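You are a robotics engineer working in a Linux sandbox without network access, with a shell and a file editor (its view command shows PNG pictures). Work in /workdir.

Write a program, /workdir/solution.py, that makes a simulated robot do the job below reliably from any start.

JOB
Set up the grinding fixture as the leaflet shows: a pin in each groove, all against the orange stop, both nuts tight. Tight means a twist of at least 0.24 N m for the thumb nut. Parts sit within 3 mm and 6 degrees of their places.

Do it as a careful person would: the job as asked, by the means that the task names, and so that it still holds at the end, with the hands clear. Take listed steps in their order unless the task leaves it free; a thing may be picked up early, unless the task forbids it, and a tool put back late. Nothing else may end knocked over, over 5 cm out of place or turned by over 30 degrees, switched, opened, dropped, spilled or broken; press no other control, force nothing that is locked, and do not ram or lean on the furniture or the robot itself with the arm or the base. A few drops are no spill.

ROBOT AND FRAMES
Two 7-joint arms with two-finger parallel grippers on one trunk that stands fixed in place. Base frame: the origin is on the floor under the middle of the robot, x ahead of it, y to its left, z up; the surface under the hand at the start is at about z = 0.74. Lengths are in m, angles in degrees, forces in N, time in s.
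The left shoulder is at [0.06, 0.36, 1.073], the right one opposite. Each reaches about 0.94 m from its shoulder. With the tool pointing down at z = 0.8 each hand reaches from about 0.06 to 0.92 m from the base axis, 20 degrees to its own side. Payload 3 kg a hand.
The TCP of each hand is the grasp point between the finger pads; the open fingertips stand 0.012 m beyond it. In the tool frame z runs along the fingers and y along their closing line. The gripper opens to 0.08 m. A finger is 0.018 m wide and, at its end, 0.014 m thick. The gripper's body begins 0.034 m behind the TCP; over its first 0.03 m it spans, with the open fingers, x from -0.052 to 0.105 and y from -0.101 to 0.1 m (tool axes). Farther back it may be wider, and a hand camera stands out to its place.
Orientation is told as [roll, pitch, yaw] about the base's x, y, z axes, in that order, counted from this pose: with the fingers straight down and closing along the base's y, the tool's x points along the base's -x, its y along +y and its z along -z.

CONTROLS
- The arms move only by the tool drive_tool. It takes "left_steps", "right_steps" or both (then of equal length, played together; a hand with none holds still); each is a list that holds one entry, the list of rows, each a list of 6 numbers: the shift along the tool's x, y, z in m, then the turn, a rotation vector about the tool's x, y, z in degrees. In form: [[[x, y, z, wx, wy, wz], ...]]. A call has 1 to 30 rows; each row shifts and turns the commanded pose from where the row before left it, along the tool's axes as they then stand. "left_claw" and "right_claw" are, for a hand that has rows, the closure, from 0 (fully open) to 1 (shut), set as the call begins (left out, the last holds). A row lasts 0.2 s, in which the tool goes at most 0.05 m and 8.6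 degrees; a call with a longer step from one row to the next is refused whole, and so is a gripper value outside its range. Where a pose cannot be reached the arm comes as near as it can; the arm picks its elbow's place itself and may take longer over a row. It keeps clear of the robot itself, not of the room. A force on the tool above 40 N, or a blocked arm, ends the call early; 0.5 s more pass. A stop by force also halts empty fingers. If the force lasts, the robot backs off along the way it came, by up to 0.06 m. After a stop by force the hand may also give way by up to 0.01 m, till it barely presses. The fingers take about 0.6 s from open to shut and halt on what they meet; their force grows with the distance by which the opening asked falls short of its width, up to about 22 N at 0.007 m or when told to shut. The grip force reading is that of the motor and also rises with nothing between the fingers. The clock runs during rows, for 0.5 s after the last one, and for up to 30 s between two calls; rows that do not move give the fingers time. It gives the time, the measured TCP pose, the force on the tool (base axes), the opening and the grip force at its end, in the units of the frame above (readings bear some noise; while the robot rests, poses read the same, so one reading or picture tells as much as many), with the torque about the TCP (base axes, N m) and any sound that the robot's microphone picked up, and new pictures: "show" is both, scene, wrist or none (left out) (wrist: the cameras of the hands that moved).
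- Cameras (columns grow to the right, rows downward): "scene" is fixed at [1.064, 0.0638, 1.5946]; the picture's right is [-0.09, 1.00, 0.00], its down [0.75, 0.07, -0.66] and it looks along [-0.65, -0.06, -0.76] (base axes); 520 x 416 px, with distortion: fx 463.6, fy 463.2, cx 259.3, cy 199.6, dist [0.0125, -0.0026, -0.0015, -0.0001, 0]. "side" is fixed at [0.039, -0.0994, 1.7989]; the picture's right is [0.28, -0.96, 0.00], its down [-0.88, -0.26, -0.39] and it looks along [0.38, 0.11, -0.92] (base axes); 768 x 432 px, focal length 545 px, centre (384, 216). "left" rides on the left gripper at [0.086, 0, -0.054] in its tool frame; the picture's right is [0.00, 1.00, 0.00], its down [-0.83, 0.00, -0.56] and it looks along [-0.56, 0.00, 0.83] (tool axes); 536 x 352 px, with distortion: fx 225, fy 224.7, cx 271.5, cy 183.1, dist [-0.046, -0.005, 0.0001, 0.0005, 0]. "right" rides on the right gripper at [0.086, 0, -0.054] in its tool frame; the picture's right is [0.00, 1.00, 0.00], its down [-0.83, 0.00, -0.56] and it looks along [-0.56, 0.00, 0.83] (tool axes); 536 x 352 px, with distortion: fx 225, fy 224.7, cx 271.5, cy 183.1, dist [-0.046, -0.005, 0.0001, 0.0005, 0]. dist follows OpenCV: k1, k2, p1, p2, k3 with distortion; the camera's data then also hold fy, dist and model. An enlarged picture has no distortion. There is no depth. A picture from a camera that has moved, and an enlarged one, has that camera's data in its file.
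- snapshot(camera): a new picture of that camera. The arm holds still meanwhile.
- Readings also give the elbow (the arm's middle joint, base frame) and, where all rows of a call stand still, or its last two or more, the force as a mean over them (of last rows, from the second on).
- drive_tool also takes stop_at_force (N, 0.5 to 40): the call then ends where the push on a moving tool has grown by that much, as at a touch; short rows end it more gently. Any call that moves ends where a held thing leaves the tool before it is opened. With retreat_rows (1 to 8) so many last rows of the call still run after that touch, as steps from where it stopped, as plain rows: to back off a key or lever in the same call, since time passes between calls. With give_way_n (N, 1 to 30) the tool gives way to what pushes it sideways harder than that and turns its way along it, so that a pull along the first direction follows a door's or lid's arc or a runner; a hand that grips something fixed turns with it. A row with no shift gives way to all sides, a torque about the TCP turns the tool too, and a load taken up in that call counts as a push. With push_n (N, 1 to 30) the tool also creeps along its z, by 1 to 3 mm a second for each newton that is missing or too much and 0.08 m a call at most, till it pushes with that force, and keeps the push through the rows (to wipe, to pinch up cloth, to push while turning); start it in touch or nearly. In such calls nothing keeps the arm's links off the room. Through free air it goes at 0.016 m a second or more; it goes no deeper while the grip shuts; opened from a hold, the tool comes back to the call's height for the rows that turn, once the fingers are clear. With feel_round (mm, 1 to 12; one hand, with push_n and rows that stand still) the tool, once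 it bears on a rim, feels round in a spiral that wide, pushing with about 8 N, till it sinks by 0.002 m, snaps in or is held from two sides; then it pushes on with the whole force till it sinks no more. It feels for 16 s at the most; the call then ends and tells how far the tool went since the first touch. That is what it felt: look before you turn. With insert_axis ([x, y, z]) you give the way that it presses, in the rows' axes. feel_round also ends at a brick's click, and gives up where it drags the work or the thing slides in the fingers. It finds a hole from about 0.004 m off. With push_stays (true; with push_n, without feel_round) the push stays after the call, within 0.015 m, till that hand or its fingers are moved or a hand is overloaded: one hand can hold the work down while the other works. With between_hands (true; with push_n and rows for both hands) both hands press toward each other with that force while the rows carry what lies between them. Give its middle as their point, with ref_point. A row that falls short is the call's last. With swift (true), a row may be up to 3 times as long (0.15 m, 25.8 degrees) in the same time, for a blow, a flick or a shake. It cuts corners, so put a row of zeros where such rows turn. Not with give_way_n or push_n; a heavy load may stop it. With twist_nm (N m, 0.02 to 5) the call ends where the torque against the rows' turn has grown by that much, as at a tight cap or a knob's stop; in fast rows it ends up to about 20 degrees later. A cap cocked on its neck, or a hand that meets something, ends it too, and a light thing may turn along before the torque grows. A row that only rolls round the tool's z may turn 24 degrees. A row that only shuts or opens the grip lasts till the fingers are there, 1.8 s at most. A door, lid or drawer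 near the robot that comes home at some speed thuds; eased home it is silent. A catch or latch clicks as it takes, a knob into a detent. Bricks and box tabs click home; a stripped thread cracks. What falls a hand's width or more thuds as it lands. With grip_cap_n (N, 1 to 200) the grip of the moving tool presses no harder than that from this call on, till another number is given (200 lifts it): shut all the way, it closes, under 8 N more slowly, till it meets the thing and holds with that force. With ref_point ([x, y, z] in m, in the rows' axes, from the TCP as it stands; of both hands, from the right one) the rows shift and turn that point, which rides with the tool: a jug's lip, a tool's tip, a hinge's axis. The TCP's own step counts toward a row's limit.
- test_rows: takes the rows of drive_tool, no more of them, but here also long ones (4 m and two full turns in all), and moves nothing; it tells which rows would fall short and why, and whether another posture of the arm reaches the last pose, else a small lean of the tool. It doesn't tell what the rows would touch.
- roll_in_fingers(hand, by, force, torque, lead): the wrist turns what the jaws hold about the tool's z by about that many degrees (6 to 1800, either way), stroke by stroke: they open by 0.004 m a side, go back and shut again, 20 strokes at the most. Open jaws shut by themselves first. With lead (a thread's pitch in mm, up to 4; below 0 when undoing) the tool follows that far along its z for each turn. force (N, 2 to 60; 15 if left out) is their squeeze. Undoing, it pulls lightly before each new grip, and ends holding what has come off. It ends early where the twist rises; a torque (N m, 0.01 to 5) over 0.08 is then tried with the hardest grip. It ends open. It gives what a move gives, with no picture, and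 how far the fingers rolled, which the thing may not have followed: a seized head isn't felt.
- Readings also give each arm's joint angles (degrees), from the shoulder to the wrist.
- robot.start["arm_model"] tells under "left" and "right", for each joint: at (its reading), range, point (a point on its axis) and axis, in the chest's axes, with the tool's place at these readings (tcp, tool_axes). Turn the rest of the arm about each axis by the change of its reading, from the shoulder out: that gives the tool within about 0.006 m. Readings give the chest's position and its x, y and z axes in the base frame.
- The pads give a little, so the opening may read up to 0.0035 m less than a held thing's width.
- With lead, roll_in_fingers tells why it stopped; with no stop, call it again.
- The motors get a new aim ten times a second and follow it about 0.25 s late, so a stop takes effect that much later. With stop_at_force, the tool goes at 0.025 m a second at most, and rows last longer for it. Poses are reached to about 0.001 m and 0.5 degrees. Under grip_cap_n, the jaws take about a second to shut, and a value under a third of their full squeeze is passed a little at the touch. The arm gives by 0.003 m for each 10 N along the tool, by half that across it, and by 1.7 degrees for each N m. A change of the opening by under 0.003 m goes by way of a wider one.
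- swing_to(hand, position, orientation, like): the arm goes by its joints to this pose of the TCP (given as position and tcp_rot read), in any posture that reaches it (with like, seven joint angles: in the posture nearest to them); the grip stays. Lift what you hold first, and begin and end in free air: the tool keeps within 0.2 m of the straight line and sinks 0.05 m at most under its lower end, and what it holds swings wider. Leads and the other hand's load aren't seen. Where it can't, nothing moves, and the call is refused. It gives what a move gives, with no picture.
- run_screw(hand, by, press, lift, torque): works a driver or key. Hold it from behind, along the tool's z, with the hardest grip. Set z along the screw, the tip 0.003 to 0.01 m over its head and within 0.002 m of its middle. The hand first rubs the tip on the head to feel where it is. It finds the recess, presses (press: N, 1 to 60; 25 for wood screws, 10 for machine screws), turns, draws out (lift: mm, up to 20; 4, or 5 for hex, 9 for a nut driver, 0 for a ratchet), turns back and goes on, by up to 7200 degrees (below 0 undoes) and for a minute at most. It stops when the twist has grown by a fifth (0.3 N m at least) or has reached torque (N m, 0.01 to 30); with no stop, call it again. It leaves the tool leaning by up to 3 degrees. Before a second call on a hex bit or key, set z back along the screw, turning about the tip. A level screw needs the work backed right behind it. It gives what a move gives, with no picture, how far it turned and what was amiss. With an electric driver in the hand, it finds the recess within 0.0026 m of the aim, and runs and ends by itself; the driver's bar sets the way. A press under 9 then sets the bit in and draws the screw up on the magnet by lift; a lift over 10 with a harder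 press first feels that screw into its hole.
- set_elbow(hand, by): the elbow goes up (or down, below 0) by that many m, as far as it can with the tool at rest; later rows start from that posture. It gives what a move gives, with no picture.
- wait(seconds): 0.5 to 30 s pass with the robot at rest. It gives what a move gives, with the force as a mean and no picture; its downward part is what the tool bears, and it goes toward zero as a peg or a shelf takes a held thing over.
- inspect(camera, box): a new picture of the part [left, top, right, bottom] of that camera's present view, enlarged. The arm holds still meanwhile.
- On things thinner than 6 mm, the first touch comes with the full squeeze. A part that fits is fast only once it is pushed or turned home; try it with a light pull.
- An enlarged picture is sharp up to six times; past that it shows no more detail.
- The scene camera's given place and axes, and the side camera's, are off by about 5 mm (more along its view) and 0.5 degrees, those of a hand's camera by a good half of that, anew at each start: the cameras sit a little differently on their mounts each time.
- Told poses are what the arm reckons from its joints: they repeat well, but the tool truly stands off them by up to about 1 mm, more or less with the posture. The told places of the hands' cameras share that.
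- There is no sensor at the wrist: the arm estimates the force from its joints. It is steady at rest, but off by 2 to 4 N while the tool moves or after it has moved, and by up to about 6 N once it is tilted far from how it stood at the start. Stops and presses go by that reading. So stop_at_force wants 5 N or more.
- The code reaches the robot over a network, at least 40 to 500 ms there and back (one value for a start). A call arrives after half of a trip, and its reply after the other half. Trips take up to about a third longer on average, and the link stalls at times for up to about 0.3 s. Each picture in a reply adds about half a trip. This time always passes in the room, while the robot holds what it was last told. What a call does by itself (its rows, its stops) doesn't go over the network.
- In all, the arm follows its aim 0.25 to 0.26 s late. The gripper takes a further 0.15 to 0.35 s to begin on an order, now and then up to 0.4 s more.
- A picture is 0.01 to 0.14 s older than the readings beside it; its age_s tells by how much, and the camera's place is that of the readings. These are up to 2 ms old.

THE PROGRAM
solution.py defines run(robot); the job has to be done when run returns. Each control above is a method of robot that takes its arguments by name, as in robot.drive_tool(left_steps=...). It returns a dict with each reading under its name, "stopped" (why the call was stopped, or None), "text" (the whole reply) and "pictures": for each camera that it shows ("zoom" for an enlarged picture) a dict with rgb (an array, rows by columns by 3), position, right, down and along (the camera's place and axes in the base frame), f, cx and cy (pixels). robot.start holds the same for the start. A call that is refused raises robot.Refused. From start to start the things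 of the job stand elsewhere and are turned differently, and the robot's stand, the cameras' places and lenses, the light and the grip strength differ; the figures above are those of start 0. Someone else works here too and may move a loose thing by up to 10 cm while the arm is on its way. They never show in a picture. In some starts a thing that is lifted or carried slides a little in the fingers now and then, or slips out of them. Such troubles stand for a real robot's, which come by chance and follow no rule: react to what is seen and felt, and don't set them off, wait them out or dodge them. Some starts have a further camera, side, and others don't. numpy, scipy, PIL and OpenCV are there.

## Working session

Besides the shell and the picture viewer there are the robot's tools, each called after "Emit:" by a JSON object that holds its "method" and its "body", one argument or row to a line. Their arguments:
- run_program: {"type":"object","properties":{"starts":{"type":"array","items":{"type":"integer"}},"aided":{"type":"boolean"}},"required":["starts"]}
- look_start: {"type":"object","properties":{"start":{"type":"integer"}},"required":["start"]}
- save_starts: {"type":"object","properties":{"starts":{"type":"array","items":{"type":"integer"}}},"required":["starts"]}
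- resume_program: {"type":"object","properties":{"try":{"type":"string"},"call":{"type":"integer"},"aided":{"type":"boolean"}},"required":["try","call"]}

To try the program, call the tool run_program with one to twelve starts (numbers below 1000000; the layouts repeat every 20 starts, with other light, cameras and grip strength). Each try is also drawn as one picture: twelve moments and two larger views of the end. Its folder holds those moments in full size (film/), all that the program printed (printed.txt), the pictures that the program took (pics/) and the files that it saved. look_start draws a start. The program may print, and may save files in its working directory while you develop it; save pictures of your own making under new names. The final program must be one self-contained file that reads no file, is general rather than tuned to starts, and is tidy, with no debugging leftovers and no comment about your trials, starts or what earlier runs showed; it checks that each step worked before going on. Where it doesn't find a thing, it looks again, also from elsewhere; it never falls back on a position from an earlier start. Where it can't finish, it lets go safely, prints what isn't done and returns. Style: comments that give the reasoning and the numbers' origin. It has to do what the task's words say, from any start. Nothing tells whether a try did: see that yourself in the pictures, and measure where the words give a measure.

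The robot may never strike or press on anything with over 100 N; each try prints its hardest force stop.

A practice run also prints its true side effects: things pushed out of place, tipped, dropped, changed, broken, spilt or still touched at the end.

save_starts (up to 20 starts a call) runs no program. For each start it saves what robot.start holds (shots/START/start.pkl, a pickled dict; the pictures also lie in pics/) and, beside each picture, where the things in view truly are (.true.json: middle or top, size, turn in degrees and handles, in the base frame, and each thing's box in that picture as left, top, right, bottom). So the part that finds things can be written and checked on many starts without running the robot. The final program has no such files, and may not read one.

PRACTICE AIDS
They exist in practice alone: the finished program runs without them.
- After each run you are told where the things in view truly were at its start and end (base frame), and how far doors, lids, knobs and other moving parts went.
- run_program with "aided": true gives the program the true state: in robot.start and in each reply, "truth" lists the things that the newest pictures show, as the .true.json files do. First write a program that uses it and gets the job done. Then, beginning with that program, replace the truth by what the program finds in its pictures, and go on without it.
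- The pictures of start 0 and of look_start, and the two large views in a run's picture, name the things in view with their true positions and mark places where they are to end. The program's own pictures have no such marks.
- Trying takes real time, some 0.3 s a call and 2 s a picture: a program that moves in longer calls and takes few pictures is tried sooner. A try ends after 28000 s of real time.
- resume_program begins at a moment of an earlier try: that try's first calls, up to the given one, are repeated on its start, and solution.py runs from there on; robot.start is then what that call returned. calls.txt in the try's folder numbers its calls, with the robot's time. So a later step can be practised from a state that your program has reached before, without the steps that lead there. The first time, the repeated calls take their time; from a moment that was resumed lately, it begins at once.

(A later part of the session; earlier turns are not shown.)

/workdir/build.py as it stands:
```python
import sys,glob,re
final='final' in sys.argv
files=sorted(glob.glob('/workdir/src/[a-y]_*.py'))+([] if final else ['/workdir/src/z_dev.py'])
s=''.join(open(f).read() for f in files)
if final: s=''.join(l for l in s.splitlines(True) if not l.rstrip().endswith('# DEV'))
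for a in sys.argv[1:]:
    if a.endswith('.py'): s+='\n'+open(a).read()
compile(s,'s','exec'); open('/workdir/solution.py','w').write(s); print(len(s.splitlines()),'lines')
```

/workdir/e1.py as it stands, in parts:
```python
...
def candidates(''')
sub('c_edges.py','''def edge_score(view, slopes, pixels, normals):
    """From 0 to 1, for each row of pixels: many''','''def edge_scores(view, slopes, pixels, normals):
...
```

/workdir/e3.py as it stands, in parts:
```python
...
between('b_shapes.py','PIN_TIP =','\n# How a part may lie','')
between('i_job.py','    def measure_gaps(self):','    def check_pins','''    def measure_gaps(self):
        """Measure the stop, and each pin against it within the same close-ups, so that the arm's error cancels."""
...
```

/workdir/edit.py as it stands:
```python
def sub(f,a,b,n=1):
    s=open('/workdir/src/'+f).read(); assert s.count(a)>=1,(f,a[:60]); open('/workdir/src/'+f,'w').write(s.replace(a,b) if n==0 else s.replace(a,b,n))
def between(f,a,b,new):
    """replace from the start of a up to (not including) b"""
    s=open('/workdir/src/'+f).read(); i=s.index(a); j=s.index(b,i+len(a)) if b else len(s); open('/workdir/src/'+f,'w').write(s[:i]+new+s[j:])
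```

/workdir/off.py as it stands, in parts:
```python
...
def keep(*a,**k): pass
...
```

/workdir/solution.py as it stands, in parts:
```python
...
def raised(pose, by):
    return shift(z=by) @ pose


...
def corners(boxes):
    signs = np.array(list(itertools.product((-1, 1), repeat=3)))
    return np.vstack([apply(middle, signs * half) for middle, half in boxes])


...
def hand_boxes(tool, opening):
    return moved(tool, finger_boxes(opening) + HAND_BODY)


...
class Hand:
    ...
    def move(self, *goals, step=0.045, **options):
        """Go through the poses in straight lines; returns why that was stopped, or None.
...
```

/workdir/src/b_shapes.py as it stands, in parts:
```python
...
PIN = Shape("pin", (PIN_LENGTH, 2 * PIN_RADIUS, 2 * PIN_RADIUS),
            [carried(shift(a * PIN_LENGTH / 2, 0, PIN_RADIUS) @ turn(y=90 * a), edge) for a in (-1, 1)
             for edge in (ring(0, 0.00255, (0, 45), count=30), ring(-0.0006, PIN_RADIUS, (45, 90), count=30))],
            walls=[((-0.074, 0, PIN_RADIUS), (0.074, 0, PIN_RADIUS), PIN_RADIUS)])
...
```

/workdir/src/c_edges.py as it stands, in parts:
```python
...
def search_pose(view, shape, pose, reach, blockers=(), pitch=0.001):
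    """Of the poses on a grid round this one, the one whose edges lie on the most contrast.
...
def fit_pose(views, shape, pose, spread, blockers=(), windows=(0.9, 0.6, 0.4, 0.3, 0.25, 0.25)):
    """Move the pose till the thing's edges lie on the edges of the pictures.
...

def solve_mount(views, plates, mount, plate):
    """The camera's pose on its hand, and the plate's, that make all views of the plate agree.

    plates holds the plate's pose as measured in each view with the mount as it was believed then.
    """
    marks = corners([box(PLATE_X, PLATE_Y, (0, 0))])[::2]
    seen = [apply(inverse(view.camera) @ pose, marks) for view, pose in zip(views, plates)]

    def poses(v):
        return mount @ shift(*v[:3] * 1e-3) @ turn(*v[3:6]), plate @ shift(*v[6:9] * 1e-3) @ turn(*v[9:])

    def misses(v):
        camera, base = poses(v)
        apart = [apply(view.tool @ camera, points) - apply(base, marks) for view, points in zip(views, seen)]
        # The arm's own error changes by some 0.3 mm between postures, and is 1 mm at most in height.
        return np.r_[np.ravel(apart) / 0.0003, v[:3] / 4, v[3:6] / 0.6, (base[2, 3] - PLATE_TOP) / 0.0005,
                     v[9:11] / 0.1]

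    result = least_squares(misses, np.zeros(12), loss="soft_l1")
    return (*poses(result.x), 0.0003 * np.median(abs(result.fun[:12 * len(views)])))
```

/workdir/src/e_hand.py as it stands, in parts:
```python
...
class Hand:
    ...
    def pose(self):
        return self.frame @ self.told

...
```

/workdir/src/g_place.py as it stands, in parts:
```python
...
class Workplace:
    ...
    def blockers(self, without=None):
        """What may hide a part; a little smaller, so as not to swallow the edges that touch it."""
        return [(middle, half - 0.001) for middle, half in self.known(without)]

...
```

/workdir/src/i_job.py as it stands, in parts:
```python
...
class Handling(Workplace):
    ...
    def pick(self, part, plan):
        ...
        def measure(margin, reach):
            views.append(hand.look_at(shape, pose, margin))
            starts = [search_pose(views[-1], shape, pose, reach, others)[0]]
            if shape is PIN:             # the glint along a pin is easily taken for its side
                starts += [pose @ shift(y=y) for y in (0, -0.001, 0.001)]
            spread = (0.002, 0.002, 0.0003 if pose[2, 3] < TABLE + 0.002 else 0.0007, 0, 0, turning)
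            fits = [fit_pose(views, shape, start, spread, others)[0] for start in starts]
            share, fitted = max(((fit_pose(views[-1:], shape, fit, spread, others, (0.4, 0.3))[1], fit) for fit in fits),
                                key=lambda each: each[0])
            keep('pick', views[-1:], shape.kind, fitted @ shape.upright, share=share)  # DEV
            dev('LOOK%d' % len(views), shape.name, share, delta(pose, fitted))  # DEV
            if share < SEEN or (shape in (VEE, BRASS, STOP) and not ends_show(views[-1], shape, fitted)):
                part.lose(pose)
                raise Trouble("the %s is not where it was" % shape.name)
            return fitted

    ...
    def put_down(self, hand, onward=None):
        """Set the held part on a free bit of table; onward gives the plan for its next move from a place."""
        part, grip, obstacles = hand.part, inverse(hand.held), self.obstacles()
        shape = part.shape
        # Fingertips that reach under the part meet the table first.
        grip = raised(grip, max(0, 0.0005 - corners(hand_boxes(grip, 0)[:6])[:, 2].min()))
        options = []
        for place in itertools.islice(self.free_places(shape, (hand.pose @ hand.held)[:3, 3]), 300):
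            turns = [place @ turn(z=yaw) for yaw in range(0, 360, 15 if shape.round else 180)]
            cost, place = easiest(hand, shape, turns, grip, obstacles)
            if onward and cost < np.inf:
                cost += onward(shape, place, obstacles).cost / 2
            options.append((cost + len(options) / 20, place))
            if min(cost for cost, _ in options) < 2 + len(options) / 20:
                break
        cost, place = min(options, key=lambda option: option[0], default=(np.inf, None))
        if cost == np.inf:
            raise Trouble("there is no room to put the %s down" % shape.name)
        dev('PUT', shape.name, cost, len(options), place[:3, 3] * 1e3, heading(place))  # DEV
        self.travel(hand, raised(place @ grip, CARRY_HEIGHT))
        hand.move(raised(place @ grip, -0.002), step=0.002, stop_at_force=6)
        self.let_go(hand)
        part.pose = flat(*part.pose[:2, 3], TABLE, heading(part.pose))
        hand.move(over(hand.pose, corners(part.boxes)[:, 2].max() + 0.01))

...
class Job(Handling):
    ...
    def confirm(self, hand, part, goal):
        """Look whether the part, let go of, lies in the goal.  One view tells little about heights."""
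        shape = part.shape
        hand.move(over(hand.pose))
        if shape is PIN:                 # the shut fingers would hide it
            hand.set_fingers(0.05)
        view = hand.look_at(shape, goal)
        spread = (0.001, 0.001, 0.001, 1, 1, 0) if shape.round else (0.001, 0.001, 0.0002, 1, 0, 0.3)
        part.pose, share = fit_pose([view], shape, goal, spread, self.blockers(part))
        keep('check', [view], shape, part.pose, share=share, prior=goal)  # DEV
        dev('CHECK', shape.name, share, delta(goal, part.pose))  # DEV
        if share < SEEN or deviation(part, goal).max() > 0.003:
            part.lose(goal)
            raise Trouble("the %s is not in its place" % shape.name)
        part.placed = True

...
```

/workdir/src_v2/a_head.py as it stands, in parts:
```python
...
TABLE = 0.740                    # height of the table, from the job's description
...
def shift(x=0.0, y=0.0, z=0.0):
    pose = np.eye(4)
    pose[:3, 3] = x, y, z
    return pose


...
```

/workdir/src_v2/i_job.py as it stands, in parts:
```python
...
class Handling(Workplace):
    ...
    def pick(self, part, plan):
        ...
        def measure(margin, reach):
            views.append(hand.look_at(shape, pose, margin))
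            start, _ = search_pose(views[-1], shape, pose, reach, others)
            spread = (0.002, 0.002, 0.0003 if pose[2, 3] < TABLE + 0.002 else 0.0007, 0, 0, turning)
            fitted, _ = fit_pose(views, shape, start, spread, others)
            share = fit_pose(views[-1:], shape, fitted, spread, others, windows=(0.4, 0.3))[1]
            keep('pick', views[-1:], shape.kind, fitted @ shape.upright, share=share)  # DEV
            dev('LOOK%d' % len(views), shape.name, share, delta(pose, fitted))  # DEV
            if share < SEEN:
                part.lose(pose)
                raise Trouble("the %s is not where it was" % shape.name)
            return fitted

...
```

View /workdir/view/a.png

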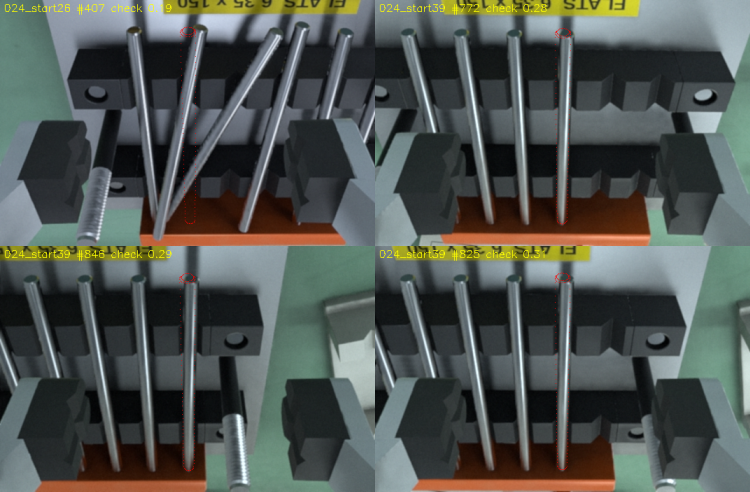

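```bash
cd /workdir && cat > e2.py <<'E'
from edit import *
between('i_job.py','            starts = [search_pose(views[-1], shape, pose, reach, others)[0]]','            keep(','''            start, _ = search_pose(views[-1], shape, pose, reach, others)
            spread = (0.002, 0.002, 0.0003 if pose[2, 3] < TABLE + 0.002 else 0.0007, 0, 0, turning)
            fitted, share = best_fit(views, shape, [start, pose], spread, others)
''')
sub('i_job.py','part.pose, share = fit_pose([view], shape, goal, spread, self.blockers(part))','part.pose, share = best_fit([view], shape, [goal], spread, self.blockers(part))')
sub('c_edges.py','def solve_mount(','''def best_fit(views, shape, starts, spread, blockers):
    """Of the fits from several starts, the one that the last view bears out best; and its share there.

    The glint along a pin is easily taken for its side, so a pin is also tried a little to either side.
    """
    if shape is PIN:
        starts = starts + [starts[-1] @ shift(y=y) for y in (-0.0008, 0.0008, -0.0016, 0.0016)]
    poses = [fit_pose(views, shape, start, spread, blockers)[0] for start in starts]
    shares = [fit_pose(views[-1:], shape, pose, spread, blockers, (0.4, 0.3))[1] for pose in poses]
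    return poses[int(np.argmax(shares))], max(shares)


def solve_mount(''')
E
python3 e2.py; sed -n 135,142p src/c_edges.py; grep -hE "^(NUT|TURN)" runs/024_start21/dev.txt | sed -E 's/ +/ /g' | cut -c1-100; grep -hE "^GAP" runs/024_start{21,22,28,35}/dev.txt | sed -E 's/ +/ /g; s/GAP //' | awk '{printf "%s | ", $0} NR%3==0{print ""}' | sed -E 's/([0-9]\.[0-9])[0-9]+/\1/g'; grep -nE "F \[" runs/024_start35/dev.txt | grep -i "stop" | grep -v "as much as was asked" | grep -v "'stop_at_force': [0-9]*} *$" | sed -E 's/J \[.*E \[[^]]*\]//' | cut -c1-220 | head
```

```text
        if not hits:
            return pose, 0.0
        step = np.linalg.solve(matrix, vector)
        total += step
        pose = pose @ shift(*step[:3]) @ turn(*np.degrees(step[3:]))
        share = float(np.concatenate(hits).mean())
    return pose, share

TURN 249.012 248.899 [0.11, 0.49, 0.02] 24.800 False
TURN 249.012 248.801 [0.19, 0.45, 0.11] 25.000 False
TURN 249.012 249.000 [0.02, 0.43, 0.02] 25.400 False
TURN 249.012 249.102 [0.22, 0.25, 0.04] 25.600 False
TURN 249.012 248.800 [0.15, 0.2, 0.05] 25.000 False
TURN 249.012 248.800 [0.14, 0.23, -0.08] 24.900 False
TURN 249.012 248.900 [-0.03, 0.24, 0.0] 25.300 False
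TURN 249.012 249.100 [0.06, 0.26, -0.01] 25.400 False
NUT 0.728 [ 0. -0. 0.4][0. 0. 0.] [-0.01 -0. 0.33][-0. -0. 0.]
TURN 246.077 246.300 [0.24, 0.41, -0.08] 25.500 False
TURN 246.077 246.201 [-0.02, 0.16, 0.06] 24.500 False
TURN 246.077 246.498 [0.13, 0.19, -0.02] 23.300 False
TURN 246.077 246.700 [0.07, 0.19, -0.01] 23.000 False
TURN 246.077 246.601 [-0.01, 0.15, 0.0] 24.900 False
TURN 246.077 246.199 [0.24, 0.24, 0.01] 23.500 False
TURN 246.077 246.598 [0.18, 0.22, 0.08] 25.100 False
TURN 246.077 246.500 [0.25, 0.2, -0.18] 24.500 False
NUT 0.518 [0. 0. 0.4][0. 0. 0.] [-0.17 0.05 0.16][-0. -0. 0.]
TURN 140.000 140.000 [0.14, 0.32, -0.13] 24.800 False
TURN 140.000 137.200 [0.29, 0.33, 0.16] 25.200 True
TURN 140.000 139.398 [0.02, 0.13, 0.04] 25.500 False
TURN 140.000 20.300 [0.35, 0.26, -0.21] 25.300 True
TURN 100 99.700 [0.24, 0.46, 0.19] 24.900 False
TURN 60 1.200 [0.12, 0.27, 0.06] 25.200 True
TURN 100 99.900 [0.04, 0.55, 0.04] 24.600 False
TURN 60 0.901 [0.25, 0.3, 0.06] 25.000 True
[-0.2 -0.0 -0.1 -0.0 -0.4 0.3] 0.4 | [0.5 0.7 0.6 0.7 0.4 0.7] 0.4 | [0.5 0.7 0.3 0.5 0.1 0.5] 0.1 | 
[ 0.3 2.2 0.2 0.2 -0.3 0.9] 0.5 | [ 0.3 0.4 0.3 0.4 -0.2 0.4] 0.2 | [-0.1 -0.0 -0.2 -0.0 -0.5 0.5] 0.3 | 
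[-0.3 -0.0 -0.0 -0.1 -0.2 0.4] -0.1 | [0.6 0.7 0.4 0.6 0.5 0.8] 0.7 | [0.3 0.7 0.3 0.5 0.3 0.7] 0.5 | 
[ 0.4 1.8 0.0 0.3 -0.1 0.9] 0.4 | [ 0.2 0.4 0.3 0.4 -0.0 0.5] 0.5 | [-0.2 1.5 -0.1 0.0 -0.3 0.7] 0.0 | 
[-0.1 0.0 -0.4 -0.1 -0.4 0.2] 0.0 | [0.5 0.8 0.6 0.6 0.4 0.6] 0.7 | [0.3 0.7 0.4 0.6 0.1 0.5] 0.4 | 
[ 0.1 2.2 -0.0 0.3 14.4 1.5] 0.2 | [ 0.3 0.4 0.1 0.3 -0.3 0.4] 0.3 | [-0.3 -0.2 -0.1 -0.0 -0.7 0.4] -0.2 | 
[-0.2 -0.3 -0.7 -0.5 -0.2 -0.1] -0.7 | [ 0.0 -0.1 -0.4 -0.4 -0.1 0.5] -0.8 | [-0.0 0.1 -0.2 -0.2 0.1 -0.0] -0.5 | 
[ 0.2 0.2 0.0 0.0 -0.0 0.0 0.0] -0.0 | [0.0 0.1 0.0 0.0 0.0 0.1] -0.3 | [-0.1 -0.2 -0.0 -0.0 -0.2 -0.0] -0.5 | 
[-0.4 -0.4 -1.0 -0.9 -0.9 -0.7] -0.7 | [-0.3 -0.2 -0.6 -0.7 -0.6 1.0] -0.6 | [-0.2 -0.2 -0.4 -0.5 12.9 -0.6] -0.5 | 
[ 0.1 -0.0 -0.3 -0.1 -0.6 -0.5 -0.5] -0.3 | [ 0.0 -0.1 -0.2 -0.2 -0.4 -0.2] -0.2 | [-0.4 -0.3 -0.3 -0.3 -0.9 -0.5] -0.5 | 
[-0.2 -0.1 -0.7 -0.7 -0.2 -0.2] -0.6 | [-0.0 -0.1 -0.3 -0.5 -0.2 0.4] -0.4 | [-0.1 -0.0 -0.1 -0.3 0. -0.1] -0.2 | 
[ 1.9 1.9 -0.1 0. -0.1 -0. 0. ] -0.3 | [ 1.5 0.0 -0.1 0.0 0.1 0.2 ] -0.0 | [-0.3 -0.2 -0.0 -0.0 -0.2 -0.1 ] -0.3 | 
[-0.6 -0.0 -0.0 -0.0 -0.1 -0.1] -0.3 | [-0.5 -0.1 -0.2 -0.1 -0.2 -0.1] -0.6 | [-0.6 -0.1 -0.0 -0.1 -0.2 -0.0] -0.3 | 
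[-0.7 -0.0 1.8 -0.2 -0.3 -0.1 ] -0.6 | [-0.7 -0.3 1.9 1.8 -0.3 -0.0] -0.3 | [-0.9 -0.2 -1.0 -0.8 -0.4 -0.2] -0.5 | 
[-0.6 -0.0 -0.1 -0.1 -0.1 -0.1] -0.1 | [-0.6 -0.1 -0.3 -0.1 -0.1 -0.1] -0.2 | [-0.6 -0.2 0.0 -0.1 -0.2 -0.1] -0.3 | 
[-0.8 -0.0 1.6 -0.2 -0.2 -0.0] -0.3 | [-0.9 -0.2 2.0 2.2 -0.2 -0.0] -0.4 | [-1.1 -0.2 -0.6 -0.7 -0.4 -0.2] -1.0 | 
[-0.1 0.1 -0.0 0.1 -0.2 0.4] 0.0 | [-0. 0.2 -0.1 0.1 0.0 0.4] 0.2 | [-0.0 0.2 -0.0 0.1 -0.1 0.6] 0.4 | 
[0.1 0.3 0.0 0.3 0.2 0.8] 0.6 | [0.4 0.6 0.3 0.5 0.3 0.7] 0.8 | [-0.2 0.1 0.0 0.0 -0.0 0.5] 0.2 | 
[ 0. 0.2 0.1 0.2 -0.1 0.4] 0.1 | [ 0.1 0.3 -0. 0.2 -0. 0.6] 0.2 | [0.0 0.4 0.0 0.2 0.0 0.7] 0.1 | 
[0.7 1.9 0.2 0.5 0.3 0.9] 0.3 | [0.9 0.7 0.4 0.5 0.4 1.0] 0.6 | [-0.2 0.2 0.0 0.1 0.1 0.8 ] 0.2 | 
[-0.0 0.1 -0.0 0.0 -0.2 0.3] -0.2 | [-0.1 0.2 -0.0 0.1 0.1 0.4] -0.2 | [0.0 0.4 0.1 0.2 0.0 0.6] -0.2 | 
[0.4 0.6 0.2 0.5 0.2 0.8 ] 0.1 | [0.7 0.7 0.3 0.6 0.3 0.9] 0.3 | [-0.1 0.1 0.1 0.1 0.0 0.6] -0.0 | 
113:   #86 t225 l [534.9  87.3 828.8] [-0.2, 30.1, -108.8] F [-2.7, 1.4, -3.1] w 0.000  {'stop_at_force': 15} stopped in row 23 (left hand): the held thing left the tool; the commanded pose is now the measured one 
143:   #119 t324 r [539.   39.8 828.8] [-0.4, 30.1, 117.7] F [-0.6, -0.6, -0.6] w 0.000  {'stop_at_force': 15} stopped in row 11 (right hand): the held thing left the tool; the commanded pose is now the measured one 
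254:   #218 t603 r [663.5  24.5 778.6] [-0.3, -0.5, 89.9] F [-0.6, -1.0, 0.3] w 0.014  {'push_n': 15, 'feel_round': 2, 'insert_axis': [0.0017453283658983086, -0.001745325707611866, 0.9999969538288952]} stopped in row 3 (
504:   #480 t1391 l [727.3 226.7 754.7] [-0.1, 19.9, -134.1] F [-0.6, 1.5, -3.5] w 0.018  {'left_claw': 0.833125} stopped in row 1 (left hand): the force on the tool passed its limit at 40 N (the readings are from after 
621:   #582 t1629 r [ 447.4 -168.5  780.6] [-0.1, -0.1, 90.8] F [0.9, -0.4, -0.3] w 0.000  {'stop_at_force': 15} stopped in row 7 (right hand): the held thing left the tool; the commanded pose is now the measured one 
921:   #833 t2357 l [582.1 102.3 831.7] [-0.1, -0.3, 36.7] F [-1.8, 1.6, -0.6] w 0.033  {'twist_nm': 0.28} stopped in row 7 (left hand): the torque grew by the amount asked; the commanded pose is now the measured one 
933:   #843 t2388 r [580.  -51.5 830.7] [0.1, 0.4, 138.2] F [-1.3, -1.0, -0.5] w 0.033  {'twist_nm': 0.28} stopped in row 16 (right hand): the torque grew by the amount asked; the commanded pose is now the measured one 
948:   #855 t2420 l [580.  101.2 828.4] [-0.1, 0.0, 60.7] F [-0.8, -0.7, -2.2] w 0.033  {'twist_nm': 0.28} stopped in row 4 (left hand): the torque grew by the amount asked; the commanded pose is now the measured one 
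964:   #868 t2454 r [579.9 -52.2 830.3] [0.1, -0.3, -154.7] F [0.4, 0.1, 1.5] w 0.033  {'twist_nm': 0.28} stopped in row 3 (right hand): the torque grew by the amount asked; the commanded pose is now the measured one 
```

```bash
cd /workdir && ./lg 024_start35 494 512 140; ./lg 024_start35 246 258 140
```

```text
 #471 t1367 l [710.8 58.2 858.2] [-0.1, -2.8, 169.3] F [-1.9, 1.3, -1.3] w 0.014 {'left_claw': 0.833125} 
 #472 t1369 l [715.3 49.6 853.3] [0.0, -2.7, 164.1] F [-2.9, 0.8, -3.4] w 0.014 {'left_claw': 0.833125} 
LOOK1 pin 0.615 [-0.16 -0.18 -0.52][-0. 0. 0.92]
 #474 t1371 l [714.2 49.3 809.9] [-0.5, -2.5, 164.1] F [-1.8, -0.2, -0.9] w 0.014 
LOOK2 pin 0.504 [ 0.03 -0.08 -0.18][ 0. -0. 0.03]
 #476 t1374 l [714.1 48.9 781.7] [-0.5, -2.5, 164.6] F [-1.4, 1.5, -1.7] w 0.014 {saf: 10} 
 #477 t1375 l [714.1 49. 782. ] [-0.5, -2.5, 165.1] F [-1.4, 0.7, -1.1] w 0.005 {'left_claw': 1.0} 
PUT pin 4.465 50 [730. 225. 740.] -135.000
 #478 t1386 l [728.7 225.7 776.9] [0.1, 20.4, -135.0] F [-1.0, 0.0, -2.9] w 0.005 {saf: 15} 
 #479 t1390 l [727.8 226.9 754.5] [-0.2, 19.9, -134.1] F [-1.0, 1.0, -1.5] w 0.005 {saf: 6} 
 #480 t1391 l [727.3 226.7 754.7] [-0.1, 19.9, -134.1] F [-0.6, 1.5, -3.5] w 0.018 {'left_claw': 0.833125} STOP 1: the force on the tool pas
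 #481 t1393 l [727.5 226.8 856. ] [-0.1, 19.9, -134.1] F [-1.7, -1.7, -3.7] w 0.018 
PLAN pin left 1.799 [-69. 0. 12.5] lean -0.000 at [730.16 225.45 740. ]
 #482 t1398 l [680.3 177.9 853.3] [0.1, 0.1, -134.2] F [0.4, 2.0, -0.6] w 0.013 {'left_claw': 0.833125} 
LOOK1 pin 0.562 [-0.17 1.9 -0.01][ 0. -0. 0.8]
 #484 t1400 l [678.7 177.7 778.9] [0.0, 0.0, -133.1] F [-0.5, 2.5, -2.7] w 0.013 
LOOK2 pin 0.582 [ 0.01 -0.06 0.01][0. 0. 0.06]
 #486 t1402 l [679.3 177.9 752.5] [0.0, 0.0, -133.1] F [-3.5, -0.5, 0.5] w 0.013 {saf: 10} 
 #487 t1404 l [679.7 177.8 752.7] [0.0, 0.0, -133.2] F [-3.3, 0.1, 0.9] w 0.005 {'left_claw': 1.0} 
HELD stop 0.835 0.778 [ 0.25 -0.4 -0.18][-0.08 -0.06 -0.47]
 #214 t590 r [663.6 22.7 798.3] [0.1, -0.4, 89.9] F [0.2, 0.5, -3.0] w 0.014 
 #215 t591 r [663.4 22.9 793.5] [-0.2, 0.0, 89.9] F [0.1, 0.0, -3.5] w 0.014 
ABOVE [-0.24 -0.21 -0.03][-0.28 -0.06 -0.09]
 #216 t594 r [663.7 23.4 785.2] [0.1, 0.0, 89.9] F [0.4, -0.3, -1.7] w 0.014 {saf: 8} STOP 9: force 
SEAT stop [ 0.26 -0.32 5.67][ 0.02 -0.06 -0.09]
 #217 t596 r [664.6 23.9 784.8] [0.1, -0.1, 89.9] F [-4.6, -2.6, 13.3] w 0.014 {saf: 18} 
SEAT stop [ 0.83 -1.21 5.27][ 0.02 -0.16 -0.09]
 #218 t603 r [663.5 24.5 778.6] [-0.3, -0.5, 89.9] F [-0.6, -1.0, 0.3] w 0.014 {'push_n': 15, 'feel_round': 2, 'insert_axis': [0.00174532836
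SEAT stop [ 1.67 -0.35 -0.92][-0.38 -0.56 -0.09]
SEAT stop [ 1.67 -0.35 -0.92][-0.38 -0.56 -0.09]
 #219 t604 r [663.5 24.5 778.5] [-0.3, -0.5, 89.9] F [-0.8, -1.2, -0.8] w 0.021 {'right_claw': 0.7375} 
 #220 t606 r [663.2 25.1 854.4] [-0.3, -0.5, 89.9] F [2.1, -0.5, 0.0] w 0.021 
```

```bash
cd /workdir && cat > e2.py <<'E'
from edit import *
sub('i_job.py','''        # Fingertips that reach under the part meet the table first.
        grip = raised(grip, max(0, 0.0005 - corners(hand_boxes(grip, 0)[:6])[:, 2].min()))
''','''        # Fingertips that reach under the part stay 1.5 mm above the table: on it they would jam as they open.
        lift = 0.0015 - corners(hand_boxes(grip, 0)[:6])[:, 2].min()
        grip = raised(grip, max(0, lift))
''')
sub('i_job.py','hand.move(raised(place @ grip, -0.002), step=0.002, stop_at_force=6)','hand.move(raised(place @ grip, np.clip(lift, -0.002, 0)), step=0.002, stop_at_force=6)')
E
python3 e2.py; python3 build.py x_drop.py; python3 -m pyflakes solution.py 2>&1 | head
```

```text
2177 lines
python3.13: No module named pyflakes
```

Emit:
{"method": "run_program", "body": {
  "starts": [44,58,41,46,50,52,55,57]
}}

```text
start 44: the program ran to its end; ended at 2045 s after 766 calls; force stops 0; side effects: none; picture: runs/025_start44/film.png
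truly, at the start (base frame, m): steel dowel middle [0.675, 0.419, 0.756], turned 134.0 degrees; steel dowel middle [0.513, 0.156, 0.756], turned -126.0 degrees; steel dowel middle [0.609, -0.111, 0.756], turned 148.0 degrees; steel dowel middle [0.724, 0.183, 0.756], turned -43.0 degrees; grooved vee bar middle [0.651, -0.236, 0.751], turned -84.0 degrees; grooved vee bar middle [0.713, -0.227, 0.751], turned 91.0 degrees; orange end stop middle [0.479, -0.207, 0.761], turned -23.0 degrees; pin blank middle [0.63, 0.354, 0.767], turned -104.0 degrees; pin blank middle [0.629, 0.326, 0.767], turned -104.0 degrees; pin blank middle [0.619, 0.299, 0.767], turned -104.0 degrees; pin blank middle [0.61, 0.273, 0.767], turned -104.0 degrees; pin blank middle [0.608, 0.244, 0.767], turned -104.0 degrees; pin blank middle [0.599, 0.218, 0.767], turned -104.0 degrees; brass clamp bar middle [0.598, -0.235, 0.748], turned -89.0 degrees; spacer collar middle [0.784, 0.085, 0.748], turned -134.0 degrees; spacer collar middle [0.751, -0.123, 0.748], turned -2.0 degrees
truly, at the end (base frame, m): steel dowel middle [0.591, 0.101, 0.76], turned 56.0 degrees; steel dowel middle [0.592, -0.051, 0.76], turned -176.0 degrees; steel dowel middle [0.668, -0.051, 0.76], turned -42.0 degrees; steel dowel middle [0.667, 0.101, 0.76], turned 103.0 degrees; grooved vee bar middle [0.592, 0.025, 0.767], turned -90.0 degrees; grooved vee bar middle [0.668, 0.025, 0.767], turned 90.0 degrees; orange end stop middle [0.713, 0.025, 0.765], turned -90.0 degrees; pin blank middle [0.631, -0.008, 0.777], turned -90.0 degrees; pin blank middle [0.63, 0.036, 0.777], turned 90.0 degrees; pin blank middle [0.631, 0.014, 0.777], turned -90.0 degrees; pin blank middle [0.631, 0.058, 0.777], turned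 -90.0 degrees; pin blank middle [0.63, 0.08, 0.777], turned 90.0 degrees; pin blank middle [0.631, -0.03, 0.777], turned -90.0 degrees; brass clamp bar middle [0.629, 0.024, 0.788], turned -90.0 degrees; spacer collar middle [0.63, 0.101, 0.804], turned 171.0 degrees; spacer collar middle [0.63, -0.051, 0.804], turned 3.0 degrees
Setback: the dowel slipped out of the fingers.
Setback: the stop slipped out of the fingers.
Setback: the pin did not go in as it was held.
Setback: the collar slipped out of the fingers.
The fixture is set up.

start 58: the program ran to its end; ended at 1802 s after 664 calls; force stops 0; side effects: none; picture: runs/025_start58/film.png
truly, at the start (base frame, m): steel dowel middle [0.505, 0.151, 0.756], turned 157.0 degrees; steel dowel middle [0.467, 0.163, 0.756], turned 71.0 degrees; steel dowel middle [0.474, 0.124, 0.756], turned 168.0 degrees; steel dowel middle [0.675, 0.212, 0.756], turned 101.0 degrees; grooved vee bar middle [0.722, -0.139, 0.751], turned -74.0 degrees; grooved vee bar middle [0.828, -0.213, 0.751], turned -93.0 degrees; orange end stop middle [0.6, -0.136, 0.761], turned -90.0 degrees; pin blank middle [0.667, 0.435, 0.767], turned -75.0 degrees; pin blank middle [0.68, 0.41, 0.767], turned -75.0 degrees; pin blank middle [0.685, 0.382, 0.767], turned -75.0 degrees; pin blank middle [0.69, 0.355, 0.767], turned -75.0 degrees; pin blank middle [0.703, 0.329, 0.767], turned -75.0 degrees; pin blank middle [0.707, 0.301, 0.767], turned -75.0 degrees; brass clamp bar middle [0.651, -0.142, 0.748], turned 87.0 degrees; spacer collar middle [0.552, -0.024, 0.748], turned -69.0 degrees; spacer collar middle [0.499, -0.209, 0.748], turned 147.0 degrees
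truly, at the end (base frame, m): steel dowel middle [0.717, 0.0, 0.76], turned -58.0 degrees; steel dowel middle [0.641, 0.0, 0.76], turned 14.0 degrees; steel dowel middle [0.717, 0.151, 0.76], turned -62.0 degrees; steel dowel middle [0.641, 0.151, 0.76], turned -45.0 degrees; grooved vee bar middle [0.717, 0.076, 0.767], turned -90.0 degrees; grooved vee bar middle [0.642, 0.076, 0.767], turned -90.0 degrees; orange end stop middle [0.763, 0.076, 0.765], turned -90.0 degrees; pin blank middle [0.681, 0.043, 0.777], turned -90.0 degrees; pin blank middle [0.68, 0.065, 0.777], turned 90.0 degrees; pin blank middle [0.68, 0.109, 0.777], turned -90.0 degrees; pin blank middle [0.68, 0.087, 0.777], turned -90.0 degrees; pin blank middle [0.68, 0.131, 0.777], turned -90.0 degrees; pin blank middle [0.681, 0.021, 0.777], turned -90.0 degrees; brass clamp bar middle [0.679, 0.076, 0.788], turned 90.0 degrees; spacer collar middle [0.679, 0.0, 0.804], turned -60.0 degrees; spacer collar middle [0.679, 0.152, 0.804], turned 151.0 degrees
Setback: the vee bar slipped out of the fingers.
Setback: the pin slipped out of the fingers.
Setback: the brass bar slipped out of the fingers.
Setback: the collar is not where it was.
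The fixture is set up.

start 41: the program ran to its end; ended at 5847 s after 2050 calls; force stops 0; side effects: none; picture: runs/025_start41/film.png
truly, at the start (base frame, m): steel dowel middle [0.469, 0.42, 0.756], turned 174.0 degrees; steel dowel middle [0.437, 0.087, 0.756], turned -4.0 degrees; steel dowel middle [0.513, 0.041, 0.756], turned -177.0 degrees; steel dowel middle [0.81, 0.273, 0.756], turned 135.0 degrees; grooved vee bar middle [0.636, -0.214, 0.751], turned -80.0 degrees; grooved vee bar middle [0.789, -0.102, 0.751], turned -89.0 degrees; orange end stop middle [0.524, -0.127, 0.761], turned -17.0 degrees; pin blank middle [0.615, 0.333, 0.767], turned -91.0 degrees; pin blank middle [0.62, 0.305, 0.767], turned -91.0 degrees; pin blank middle [0.617, 0.277, 0.767], turned -91.0 degrees; pin blank middle [0.613, 0.249, 0.767], turned -91.0 degrees; pin blank middle [0.619, 0.221, 0.767], turned -91.0 degrees; pin blank middle [0.615, 0.193, 0.767], turned -91.0 degrees; brass clamp bar middle [0.768, -0.269, 0.748], turned 17.0 degrees; spacer collar middle [0.485, 0.102, 0.748], turned -86.0 degrees; spacer collar middle [0.721, -0.157, 0.748], turned 102.0 degrees
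truly, at the end (base frame, m): steel dowel middle [0.592, -0.051, 0.76], turned 93.0 degrees; steel dowel middle [0.668, 0.101, 0.76], turned 100.0 degrees; steel dowel middle [0.668, -0.051, 0.76], turned 57.0 degrees; steel dowel middle [0.592, 0.101, 0.76], turned 154.0 degrees; grooved vee bar middle [0.667, 0.025, 0.767], turned -90.0 degrees; grooved vee bar middle [0.593, 0.025, 0.767], turned -90.0 degrees; orange end stop middle [0.713, 0.025, 0.765], turned 90.0 degrees; pin blank middle [0.648, -0.081, 0.765], turned 116.0 degrees; pin blank middle [0.631, 0.036, 0.777], turned 90.0 degrees; pin blank middle [0.631, 0.014, 0.777], turned -90.0 degrees; pin blank middle [0.631, 0.058, 0.777], turned -90.0 degrees; pin blank middle [0.631, 0.08, 0.777], turned -90.0 degrees; pin blank middle [0.631, -0.03, 0.777], turned 90.0 degrees; brass clamp bar middle [0.781, -0.074, 0.748], turned 90.0 degrees; spacer collar middle [0.485, 0.102, 0.748], turned -86.0 degrees; spacer collar middle [0.72, -0.157, 0.748], turned 102.0 degrees
Setback: the vee bar slipped out of the fingers.
Setback: the pin slipped out of the fingers.
Setback: no hand can get at the pin.
Setback: the brass bar slipped out of the fingers.
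Setback: the pin slipped out of the fingers.
Setback: no hand can get at the pin.
Setback: no hand can get at the pin.
Setback: no hand can get at the pin.
Setback: no hand can get at the pin.
Setback: no hand can get at the pin.
Setback: no hand can get at the pin.
Setback: no hand can get at the pin.
Setback: no hand can get at the pin.
Setback: no hand can get at the pin.
Setback: no hand can get at the pin.
Setback: no hand can get at the pin.
Setback: no hand can get at the pin.
Not done: these are not fitted: pin, brass bar, collar, collar, thumb nut, thumb nut.
Not done: the nuts are not tight.

start 46: the program ran to its end; ended at 2398 s after 835 calls; force stops 0; side effects: none; picture: runs/025_start46/film.png
truly, at the start (base frame, m): steel dowel middle [0.522, 0.182, 0.756], turned -114.0 degrees; steel dowel middle [0.709, 0.128, 0.756], turned -43.0 degrees; steel dowel middle [0.68, 0.302, 0.756], turned 27.0 degrees; steel dowel middle [0.64, 0.224, 0.756], turned -140.0 degrees; grooved vee bar middle [0.713, -0.325, 0.751], turned -102.0 degrees; grooved vee bar middle [0.832, -0.408, 0.751], turned 51.0 degrees; orange end stop middle [0.633, -0.333, 0.761], turned -115.0 degrees; pin blank middle [0.791, 0.265, 0.767], turned -76.0 degrees; pin blank middle [0.804, 0.239, 0.767], turned -76.0 degrees; pin blank middle [0.807, 0.212, 0.767], turned -76.0 degrees; pin blank middle [0.811, 0.184, 0.767], turned -76.0 degrees; pin blank middle [0.824, 0.158, 0.767], turned -76.0 degrees; pin blank middle [0.828, 0.13, 0.767], turned -76.0 degrees; brass clamp bar middle [0.6, -0.183, 0.748], turned -3.0 degrees; spacer collar middle [0.522, -0.102, 0.748], turned -38.0 degrees; spacer collar middle [0.522, -0.252, 0.748], turned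 -4.0 degrees
truly, at the end (base frame, m): steel dowel middle [0.692, -0.101, 0.76], turned 172.0 degrees; steel dowel middle [0.768, -0.101, 0.76], turned 79.0 degrees; steel dowel middle [0.692, 0.051, 0.76], turned -43.0 degrees; steel dowel middle [0.768, 0.051, 0.76], turned 11.0 degrees; grooved vee bar middle [0.693, -0.025, 0.767], turned -90.0 degrees; grooved vee bar middle [0.769, -0.025, 0.767], turned 90.0 degrees; orange end stop middle [0.605, -0.024, 0.761], turned -90.0 degrees; pin blank middle [0.73, 0.008, 0.777], turned -90.0 degrees; pin blank middle [0.731, 0.03, 0.777], turned -90.0 degrees; pin blank middle [0.731, -0.058, 0.777], turned -90.0 degrees; pin blank middle [0.731, -0.036, 0.777], turned -90.0 degrees; pin blank middle [0.731, -0.014, 0.777], turned -90.0 degrees; pin blank middle [0.731, -0.08, 0.777], turned -90.0 degrees; brass clamp bar middle [0.731, -0.025, 0.788], turned 90.0 degrees; spacer collar middle [0.73, -0.101, 0.804], turned -49.0 degrees; spacer collar middle [0.73, 0.051, 0.804], turned 110.0 degrees
Setback: the vee bar slipped out of the fingers.
Setback: the stop slipped out of the fingers.
Setback: the pin slipped out of the fingers.
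Setback: the thumb nut is not where it was.
Setback: there is no room to put the stop down.
Setback: there is no room to put the stop down.
Setback: there is no room to put the stop down.
Setback: there is no room to put the stop down.
Setback: there is no room to put the stop down.
Setback: there is no room to put the stop down.
Setback: there is no room to put the stop down.
Setback: there is no room to put the stop down.
Setback: there is no room to put the stop down.
Not done: these are not fitted: stop, thumb nut.
Not done: the nuts are not tight.

start 50: the program ran to its end; ended at 1797 s after 676 calls; force stops 1, the hardest at 40 N; side effects: none; picture: runs/025_start50/film.png
truly, at the start (base frame, m): steel dowel middle [0.469, 0.156, 0.756], turned 60.0 degrees; steel dowel middle [0.396, 0.38, 0.756], turned -160.0 degrees; steel dowel middle [0.687, 0.3, 0.756], turned 122.0 degrees; steel dowel middle [0.518, 0.399, 0.756], turned 20.0 degrees; grooved vee bar middle [0.653, -0.319, 0.751], turned -87.0 degrees; grooved vee bar middle [0.731, -0.261, 0.751], turned -94.0 degrees; orange end stop middle [0.453, -0.23, 0.761], turned -149.0 degrees; pin blank middle [0.573, 0.313, 0.767], turned -92.0 degrees; pin blank middle [0.578, 0.285, 0.767], turned -92.0 degrees; pin blank middle [0.574, 0.257, 0.767], turned -92.0 degrees; pin blank middle [0.57, 0.229, 0.767], turned -92.0 degrees; pin blank middle [0.574, 0.201, 0.767], turned -92.0 degrees; pin blank middle [0.57, 0.173, 0.767], turned -92.0 degrees; brass clamp bar middle [0.556, -0.226, 0.748], turned -89.0 degrees; spacer collar middle [0.425, 0.148, 0.748], turned 150.0 degrees; spacer collar middle [0.617, -0.128, 0.748], turned -50.0 degrees
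truly, at the end (base frame, m): steel dowel middle [0.618, -0.051, 0.76], turned -159.0 degrees; steel dowel middle [0.542, 0.101, 0.76], turned 129.0 degrees; steel dowel middle [0.618, 0.101, 0.76], turned 131.0 degrees; steel dowel middle [0.542, -0.051, 0.76], turned -66.0 degrees; grooved vee bar middle [0.542, 0.025, 0.767], turned -90.0 degrees; grooved vee bar middle [0.618, 0.025, 0.767], turned -90.0 degrees; orange end stop middle [0.663, 0.025, 0.765], turned -90.0 degrees; pin blank middle [0.581, 0.014, 0.777], turned -90.0 degrees; pin blank middle [0.581, 0.036, 0.777], turned 90.0 degrees; pin blank middle [0.581, -0.008, 0.777], turned -90.0 degrees; pin blank middle [0.581, 0.058, 0.777], turned -90.0 degrees; pin blank middle [0.581, 0.08, 0.777], turned 90.0 degrees; pin blank middle [0.581, -0.03, 0.777], turned -90.0 degrees; brass clamp bar middle [0.58, 0.025, 0.788], turned -90.0 degrees; spacer collar middle [0.579, 0.101, 0.804], turned 135.0 degrees; spacer collar middle [0.579, -0.051, 0.804], turned -40.0 degrees
Setback: the dowel slipped out of the fingers.
Setback: the dowel slipped out of the fingers.
Setback: the vee bar slipped out of the fingers.
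Setback: the thumb nut slipped out of the fingers.
The fixture is set up.

start 52: the program ran to its end; ended at 5886 s after 2031 calls; force stops 0; side effects: none; picture: runs/025_start52/film.png
truly, at the start (base frame, m): steel dowel middle [0.485, 0.073, 0.756], turned -84.0 degrees; steel dowel middle [0.535, 0.236, 0.756], turned 35.0 degrees; steel dowel middle [0.519, 0.176, 0.756], turned 154.0 degrees; steel dowel middle [0.44, 0.006, 0.756], turned 19.0 degrees; grooved vee bar middle [0.611, -0.329, 0.751], turned -92.0 degrees; grooved vee bar middle [0.736, -0.382, 0.751], turned -35.0 degrees; orange end stop middle [0.462, -0.411, 0.761], turned 73.0 degrees; pin blank middle [0.64, 0.262, 0.767], turned -85.0 degrees; pin blank middle [0.648, 0.234, 0.767], turned -85.0 degrees; pin blank middle [0.647, 0.206, 0.767], turned -85.0 degrees; pin blank middle [0.647, 0.178, 0.767], turned -85.0 degrees; pin blank middle [0.655, 0.151, 0.767], turned -85.0 degrees; pin blank middle [0.655, 0.123, 0.767], turned -85.0 degrees; brass clamp bar middle [0.566, -0.341, 0.748], turned -89.0 degrees; spacer collar middle [0.533, -0.217, 0.748], turned 151.0 degrees; spacer collar middle [0.381, -0.135, 0.748], turned 84.0 degrees
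truly, at the end (base frame, m): steel dowel middle [0.618, 0.001, 0.76], turned 5.0 degrees; steel dowel middle [0.542, 0.001, 0.76], turned -17.0 degrees; steel dowel middle [0.542, -0.151, 0.76], turned 108.0 degrees; steel dowel middle [0.618, -0.151, 0.76], turned -22.0 degrees; grooved vee bar middle [0.619, -0.075, 0.767], turned -90.0 degrees; grooved vee bar middle [0.542, -0.075, 0.767], turned 90.0 degrees; orange end stop middle [0.663, -0.076, 0.765], turned 90.0 degrees; pin blank middle [0.581, -0.13, 0.777], turned -91.0 degrees; pin blank middle [0.581, -0.064, 0.777], turned -91.0 degrees; pin blank middle [0.581, -0.02, 0.777], turned -91.0 degrees; pin blank middle [0.581, -0.042, 0.777], turned -91.0 degrees; pin blank middle [0.581, -0.086, 0.777], turned 89.0 degrees; pin blank middle [0.581, -0.108, 0.777], turned 89.0 degrees; brass clamp bar middle [0.58, -0.075, 0.788], turned -90.0 degrees; spacer collar middle [0.581, -0.151, 0.804], turned 151.0 degrees; spacer collar middle [0.581, 0.001, 0.804], turned 93.0 degrees
Setback: the stop slipped out of the fingers.
Setback: the pin slipped out of the fingers.
Setback: the pin is not where it was.
Setback: the thumb nut slipped out of the fingers.
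Setback: the fingers missed the thumb nut.
Setback: the fingers missed the thumb nut.
Setback: the fingers missed the thumb nut.
Setback: the fingers missed the thumb nut.
Setback: the fingers missed the thumb nut.
Setback: no hand can get at the thumb nut.
Setback: no hand can get at the thumb nut.
Setback: no hand can get at the thumb nut.
Setback: no hand can get at the thumb nut.
Setback: no hand can get at the thumb nut.
Setback: the fingers missed the thumb nut.
Setback: no hand can get at the thumb nut.
Not done: these are not fitted: thumb nut.
Not done: the nuts are not tight.

start 55: the program ran to its end; ended at 2987 s after 928 calls; force stops 0; side effects: none; picture: runs/025_start55/film.png
truly, at the start (base frame, m): steel dowel middle [0.439, 0.434, 0.756], turned 11.0 degrees; steel dowel middle [0.488, 0.155, 0.756], turned 109.0 degrees; steel dowel middle [0.396, 0.142, 0.756], turned 171.0 degrees; steel dowel middle [0.379, 0.322, 0.756], turned 165.0 degrees; grooved vee bar middle [0.599, -0.211, 0.751], turned -83.0 degrees; grooved vee bar middle [0.737, -0.308, 0.751], turned 81.0 degrees; orange end stop middle [0.733, -0.022, 0.761], turned 113.0 degrees; pin blank middle [0.638, 0.349, 0.767], turned -121.0 degrees; pin blank middle [0.628, 0.322, 0.767], turned -121.0 degrees; pin blank middle [0.611, 0.3, 0.767], turned -121.0 degrees; pin blank middle [0.594, 0.277, 0.767], turned -121.0 degrees; pin blank middle [0.585, 0.25, 0.767], turned -121.0 degrees; pin blank middle [0.568, 0.228, 0.767], turned -121.0 degrees; brass clamp bar middle [0.449, -0.215, 0.748], turned -88.0 degrees; spacer collar middle [0.559, -0.33, 0.748], turned -156.0 degrees; spacer collar middle [0.383, -0.169, 0.748], turned -85.0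 degrees
truly, at the end (base frame, m): steel dowel middle [0.542, 0.101, 0.76], turned -72.0 degrees; steel dowel middle [0.618, -0.051, 0.76], turned -148.0 degrees; steel dowel middle [0.618, 0.101, 0.76], turned -152.0 degrees; steel dowel middle [0.542, -0.051, 0.76], turned 102.0 degrees; grooved vee bar middle [0.618, 0.025, 0.767], turned -90.0 degrees; grooved vee bar middle [0.543, 0.025, 0.767], turned 90.0 degrees; orange end stop middle [0.65, 0.02, 0.763], turned 90.0 degrees; pin blank middle [0.638, 0.349, 0.767], turned -121.0 degrees; pin blank middle [0.628, 0.322, 0.767], turned -121.0 degrees; pin blank middle [0.611, 0.3, 0.767], turned -121.0 degrees; pin blank middle [0.594, 0.277, 0.767], turned -121.0 degrees; pin blank middle [0.585, 0.25, 0.767], turned -121.0 degrees; pin blank middle [0.568, 0.228, 0.767], turned -121.0 degrees; brass clamp bar middle [0.449, -0.215, 0.748], turned -88.0 degrees; spacer collar middle [0.559, -0.33, 0.748], turned -156.0 degrees; spacer collar middle [0.383, -0.169, 0.748], turned -85.0 degrees
Setback: the vee bar slipped out of the fingers.
Setback: the stop slipped out of the fingers.
Setback: no hand can get at the stop.
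Setback: no hand can get at the stop.
Setback: no hand can get at the stop.
Setback: no hand can get at the stop.
Setback: no hand can get at the stop.
Setback: no hand can get at the stop.
Setback: no hand can get at the stop.
Setback: no hand can get at the stop.
Setback: no hand can get at the stop.
Setback: no hand can get at the stop.
Setback: no hand can get at the stop.
Setback: no hand can get at the stop.
Not done: these are not fitted: stop, pin, pin, pin, pin, pin, pin, brass bar, collar, collar, thumb nut, thumb nut.
Not done: the nuts are not tight.

start 57: the program ran to its end; ended at 4108 s after 1307 calls; force stops 0; side effects: none; picture: runs/025_start57/film.png
truly, at the start (base frame, m): steel dowel middle [0.386, 0.028, 0.756], turned -82.0 degrees; steel dowel middle [0.661, 0.357, 0.756], turned -106.0 degrees; steel dowel middle [0.382, -0.003, 0.756], turned -37.0 degrees; steel dowel middle [0.319, 0.21, 0.756], turned 90.0 degrees; grooved vee bar middle [0.677, -0.127, 0.751], turned -81.0 degrees; grooved vee bar middle [0.648, -0.425, 0.751], turned -83.0 degrees; orange end stop middle [0.438, -0.163, 0.761], turned -6.0 degrees; pin blank middle [0.53, 0.276, 0.767], turned -69.0 degrees; pin blank middle [0.546, 0.252, 0.767], turned -69.0 degrees; pin blank middle [0.553, 0.225, 0.767], turned -69.0 degrees; pin blank middle [0.56, 0.198, 0.767], turned -69.0 degrees; pin blank middle [0.576, 0.174, 0.767], turned -69.0 degrees; pin blank middle [0.583, 0.147, 0.767], turned -69.0 degrees; brass clamp bar middle [0.464, -0.284, 0.748], turned -102.0 degrees; spacer collar middle [0.577, -0.228, 0.748], turned 75.0 degrees; spacer collar middle [0.335, -0.223, 0.748], turned -3.0 degrees
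truly, at the end (base frame, m): steel dowel middle [0.568, 0.051, 0.76], turned -33.0 degrees; steel dowel middle [0.492, 0.051, 0.76], turned -171.0 degrees; steel dowel middle [0.568, -0.101, 0.76], turned -79.0 degrees; steel dowel middle [0.492, -0.101, 0.76], turned 26.0 degrees; grooved vee bar middle [0.602, -0.057, 0.766], turned -86.0 degrees; grooved vee bar middle [0.569, -0.024, 0.767], turned -90.0 degrees; orange end stop middle [0.438, -0.163, 0.761], turned -6.0 degrees; pin blank middle [0.53, 0.276, 0.767], turned -69.0 degrees; pin blank middle [0.546, 0.252, 0.767], turned -69.0 degrees; pin blank middle [0.553, 0.225, 0.767], turned -69.0 degrees; pin blank middle [0.56, 0.198, 0.767], turned -69.0 degrees; pin blank middle [0.576, 0.174, 0.767], turned -69.0 degrees; pin blank middle [0.583, 0.147, 0.767], turned -69.0 degrees; brass clamp bar middle [0.464, -0.284, 0.748], turned -102.0 degrees; spacer collar middle [0.534, -0.159, 0.748], turned 79.0 degrees; spacer collar middle [0.335, -0.223, 0.748], turned -3.0 degrees
Setback: the vee bar slipped out of the fingers.
Setback: the vee bar slipped out of the fingers.
Setback: no hand can get at the vee bar.
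Setback: no hand can get at the vee bar.
Setback: no hand can get at the vee bar.
Setback: no hand can get at the vee bar.
Setback: no hand can get at the vee bar.
Setback: no hand can get at the vee bar.
Setback: no hand can get at the vee bar.
Setback: the vee bar is not where it was.
Setback: the vee bar is not where it was.
Setback: the vee bar is not where it was.
Setback: the vee bar is not where it was.
Not done: these are not fitted: vee bar, stop, pin, pin, pin, pin, pin, pin, brass bar, collar, collar, thumb nut, thumb nut.
Not done: the nuts are not tight.
```

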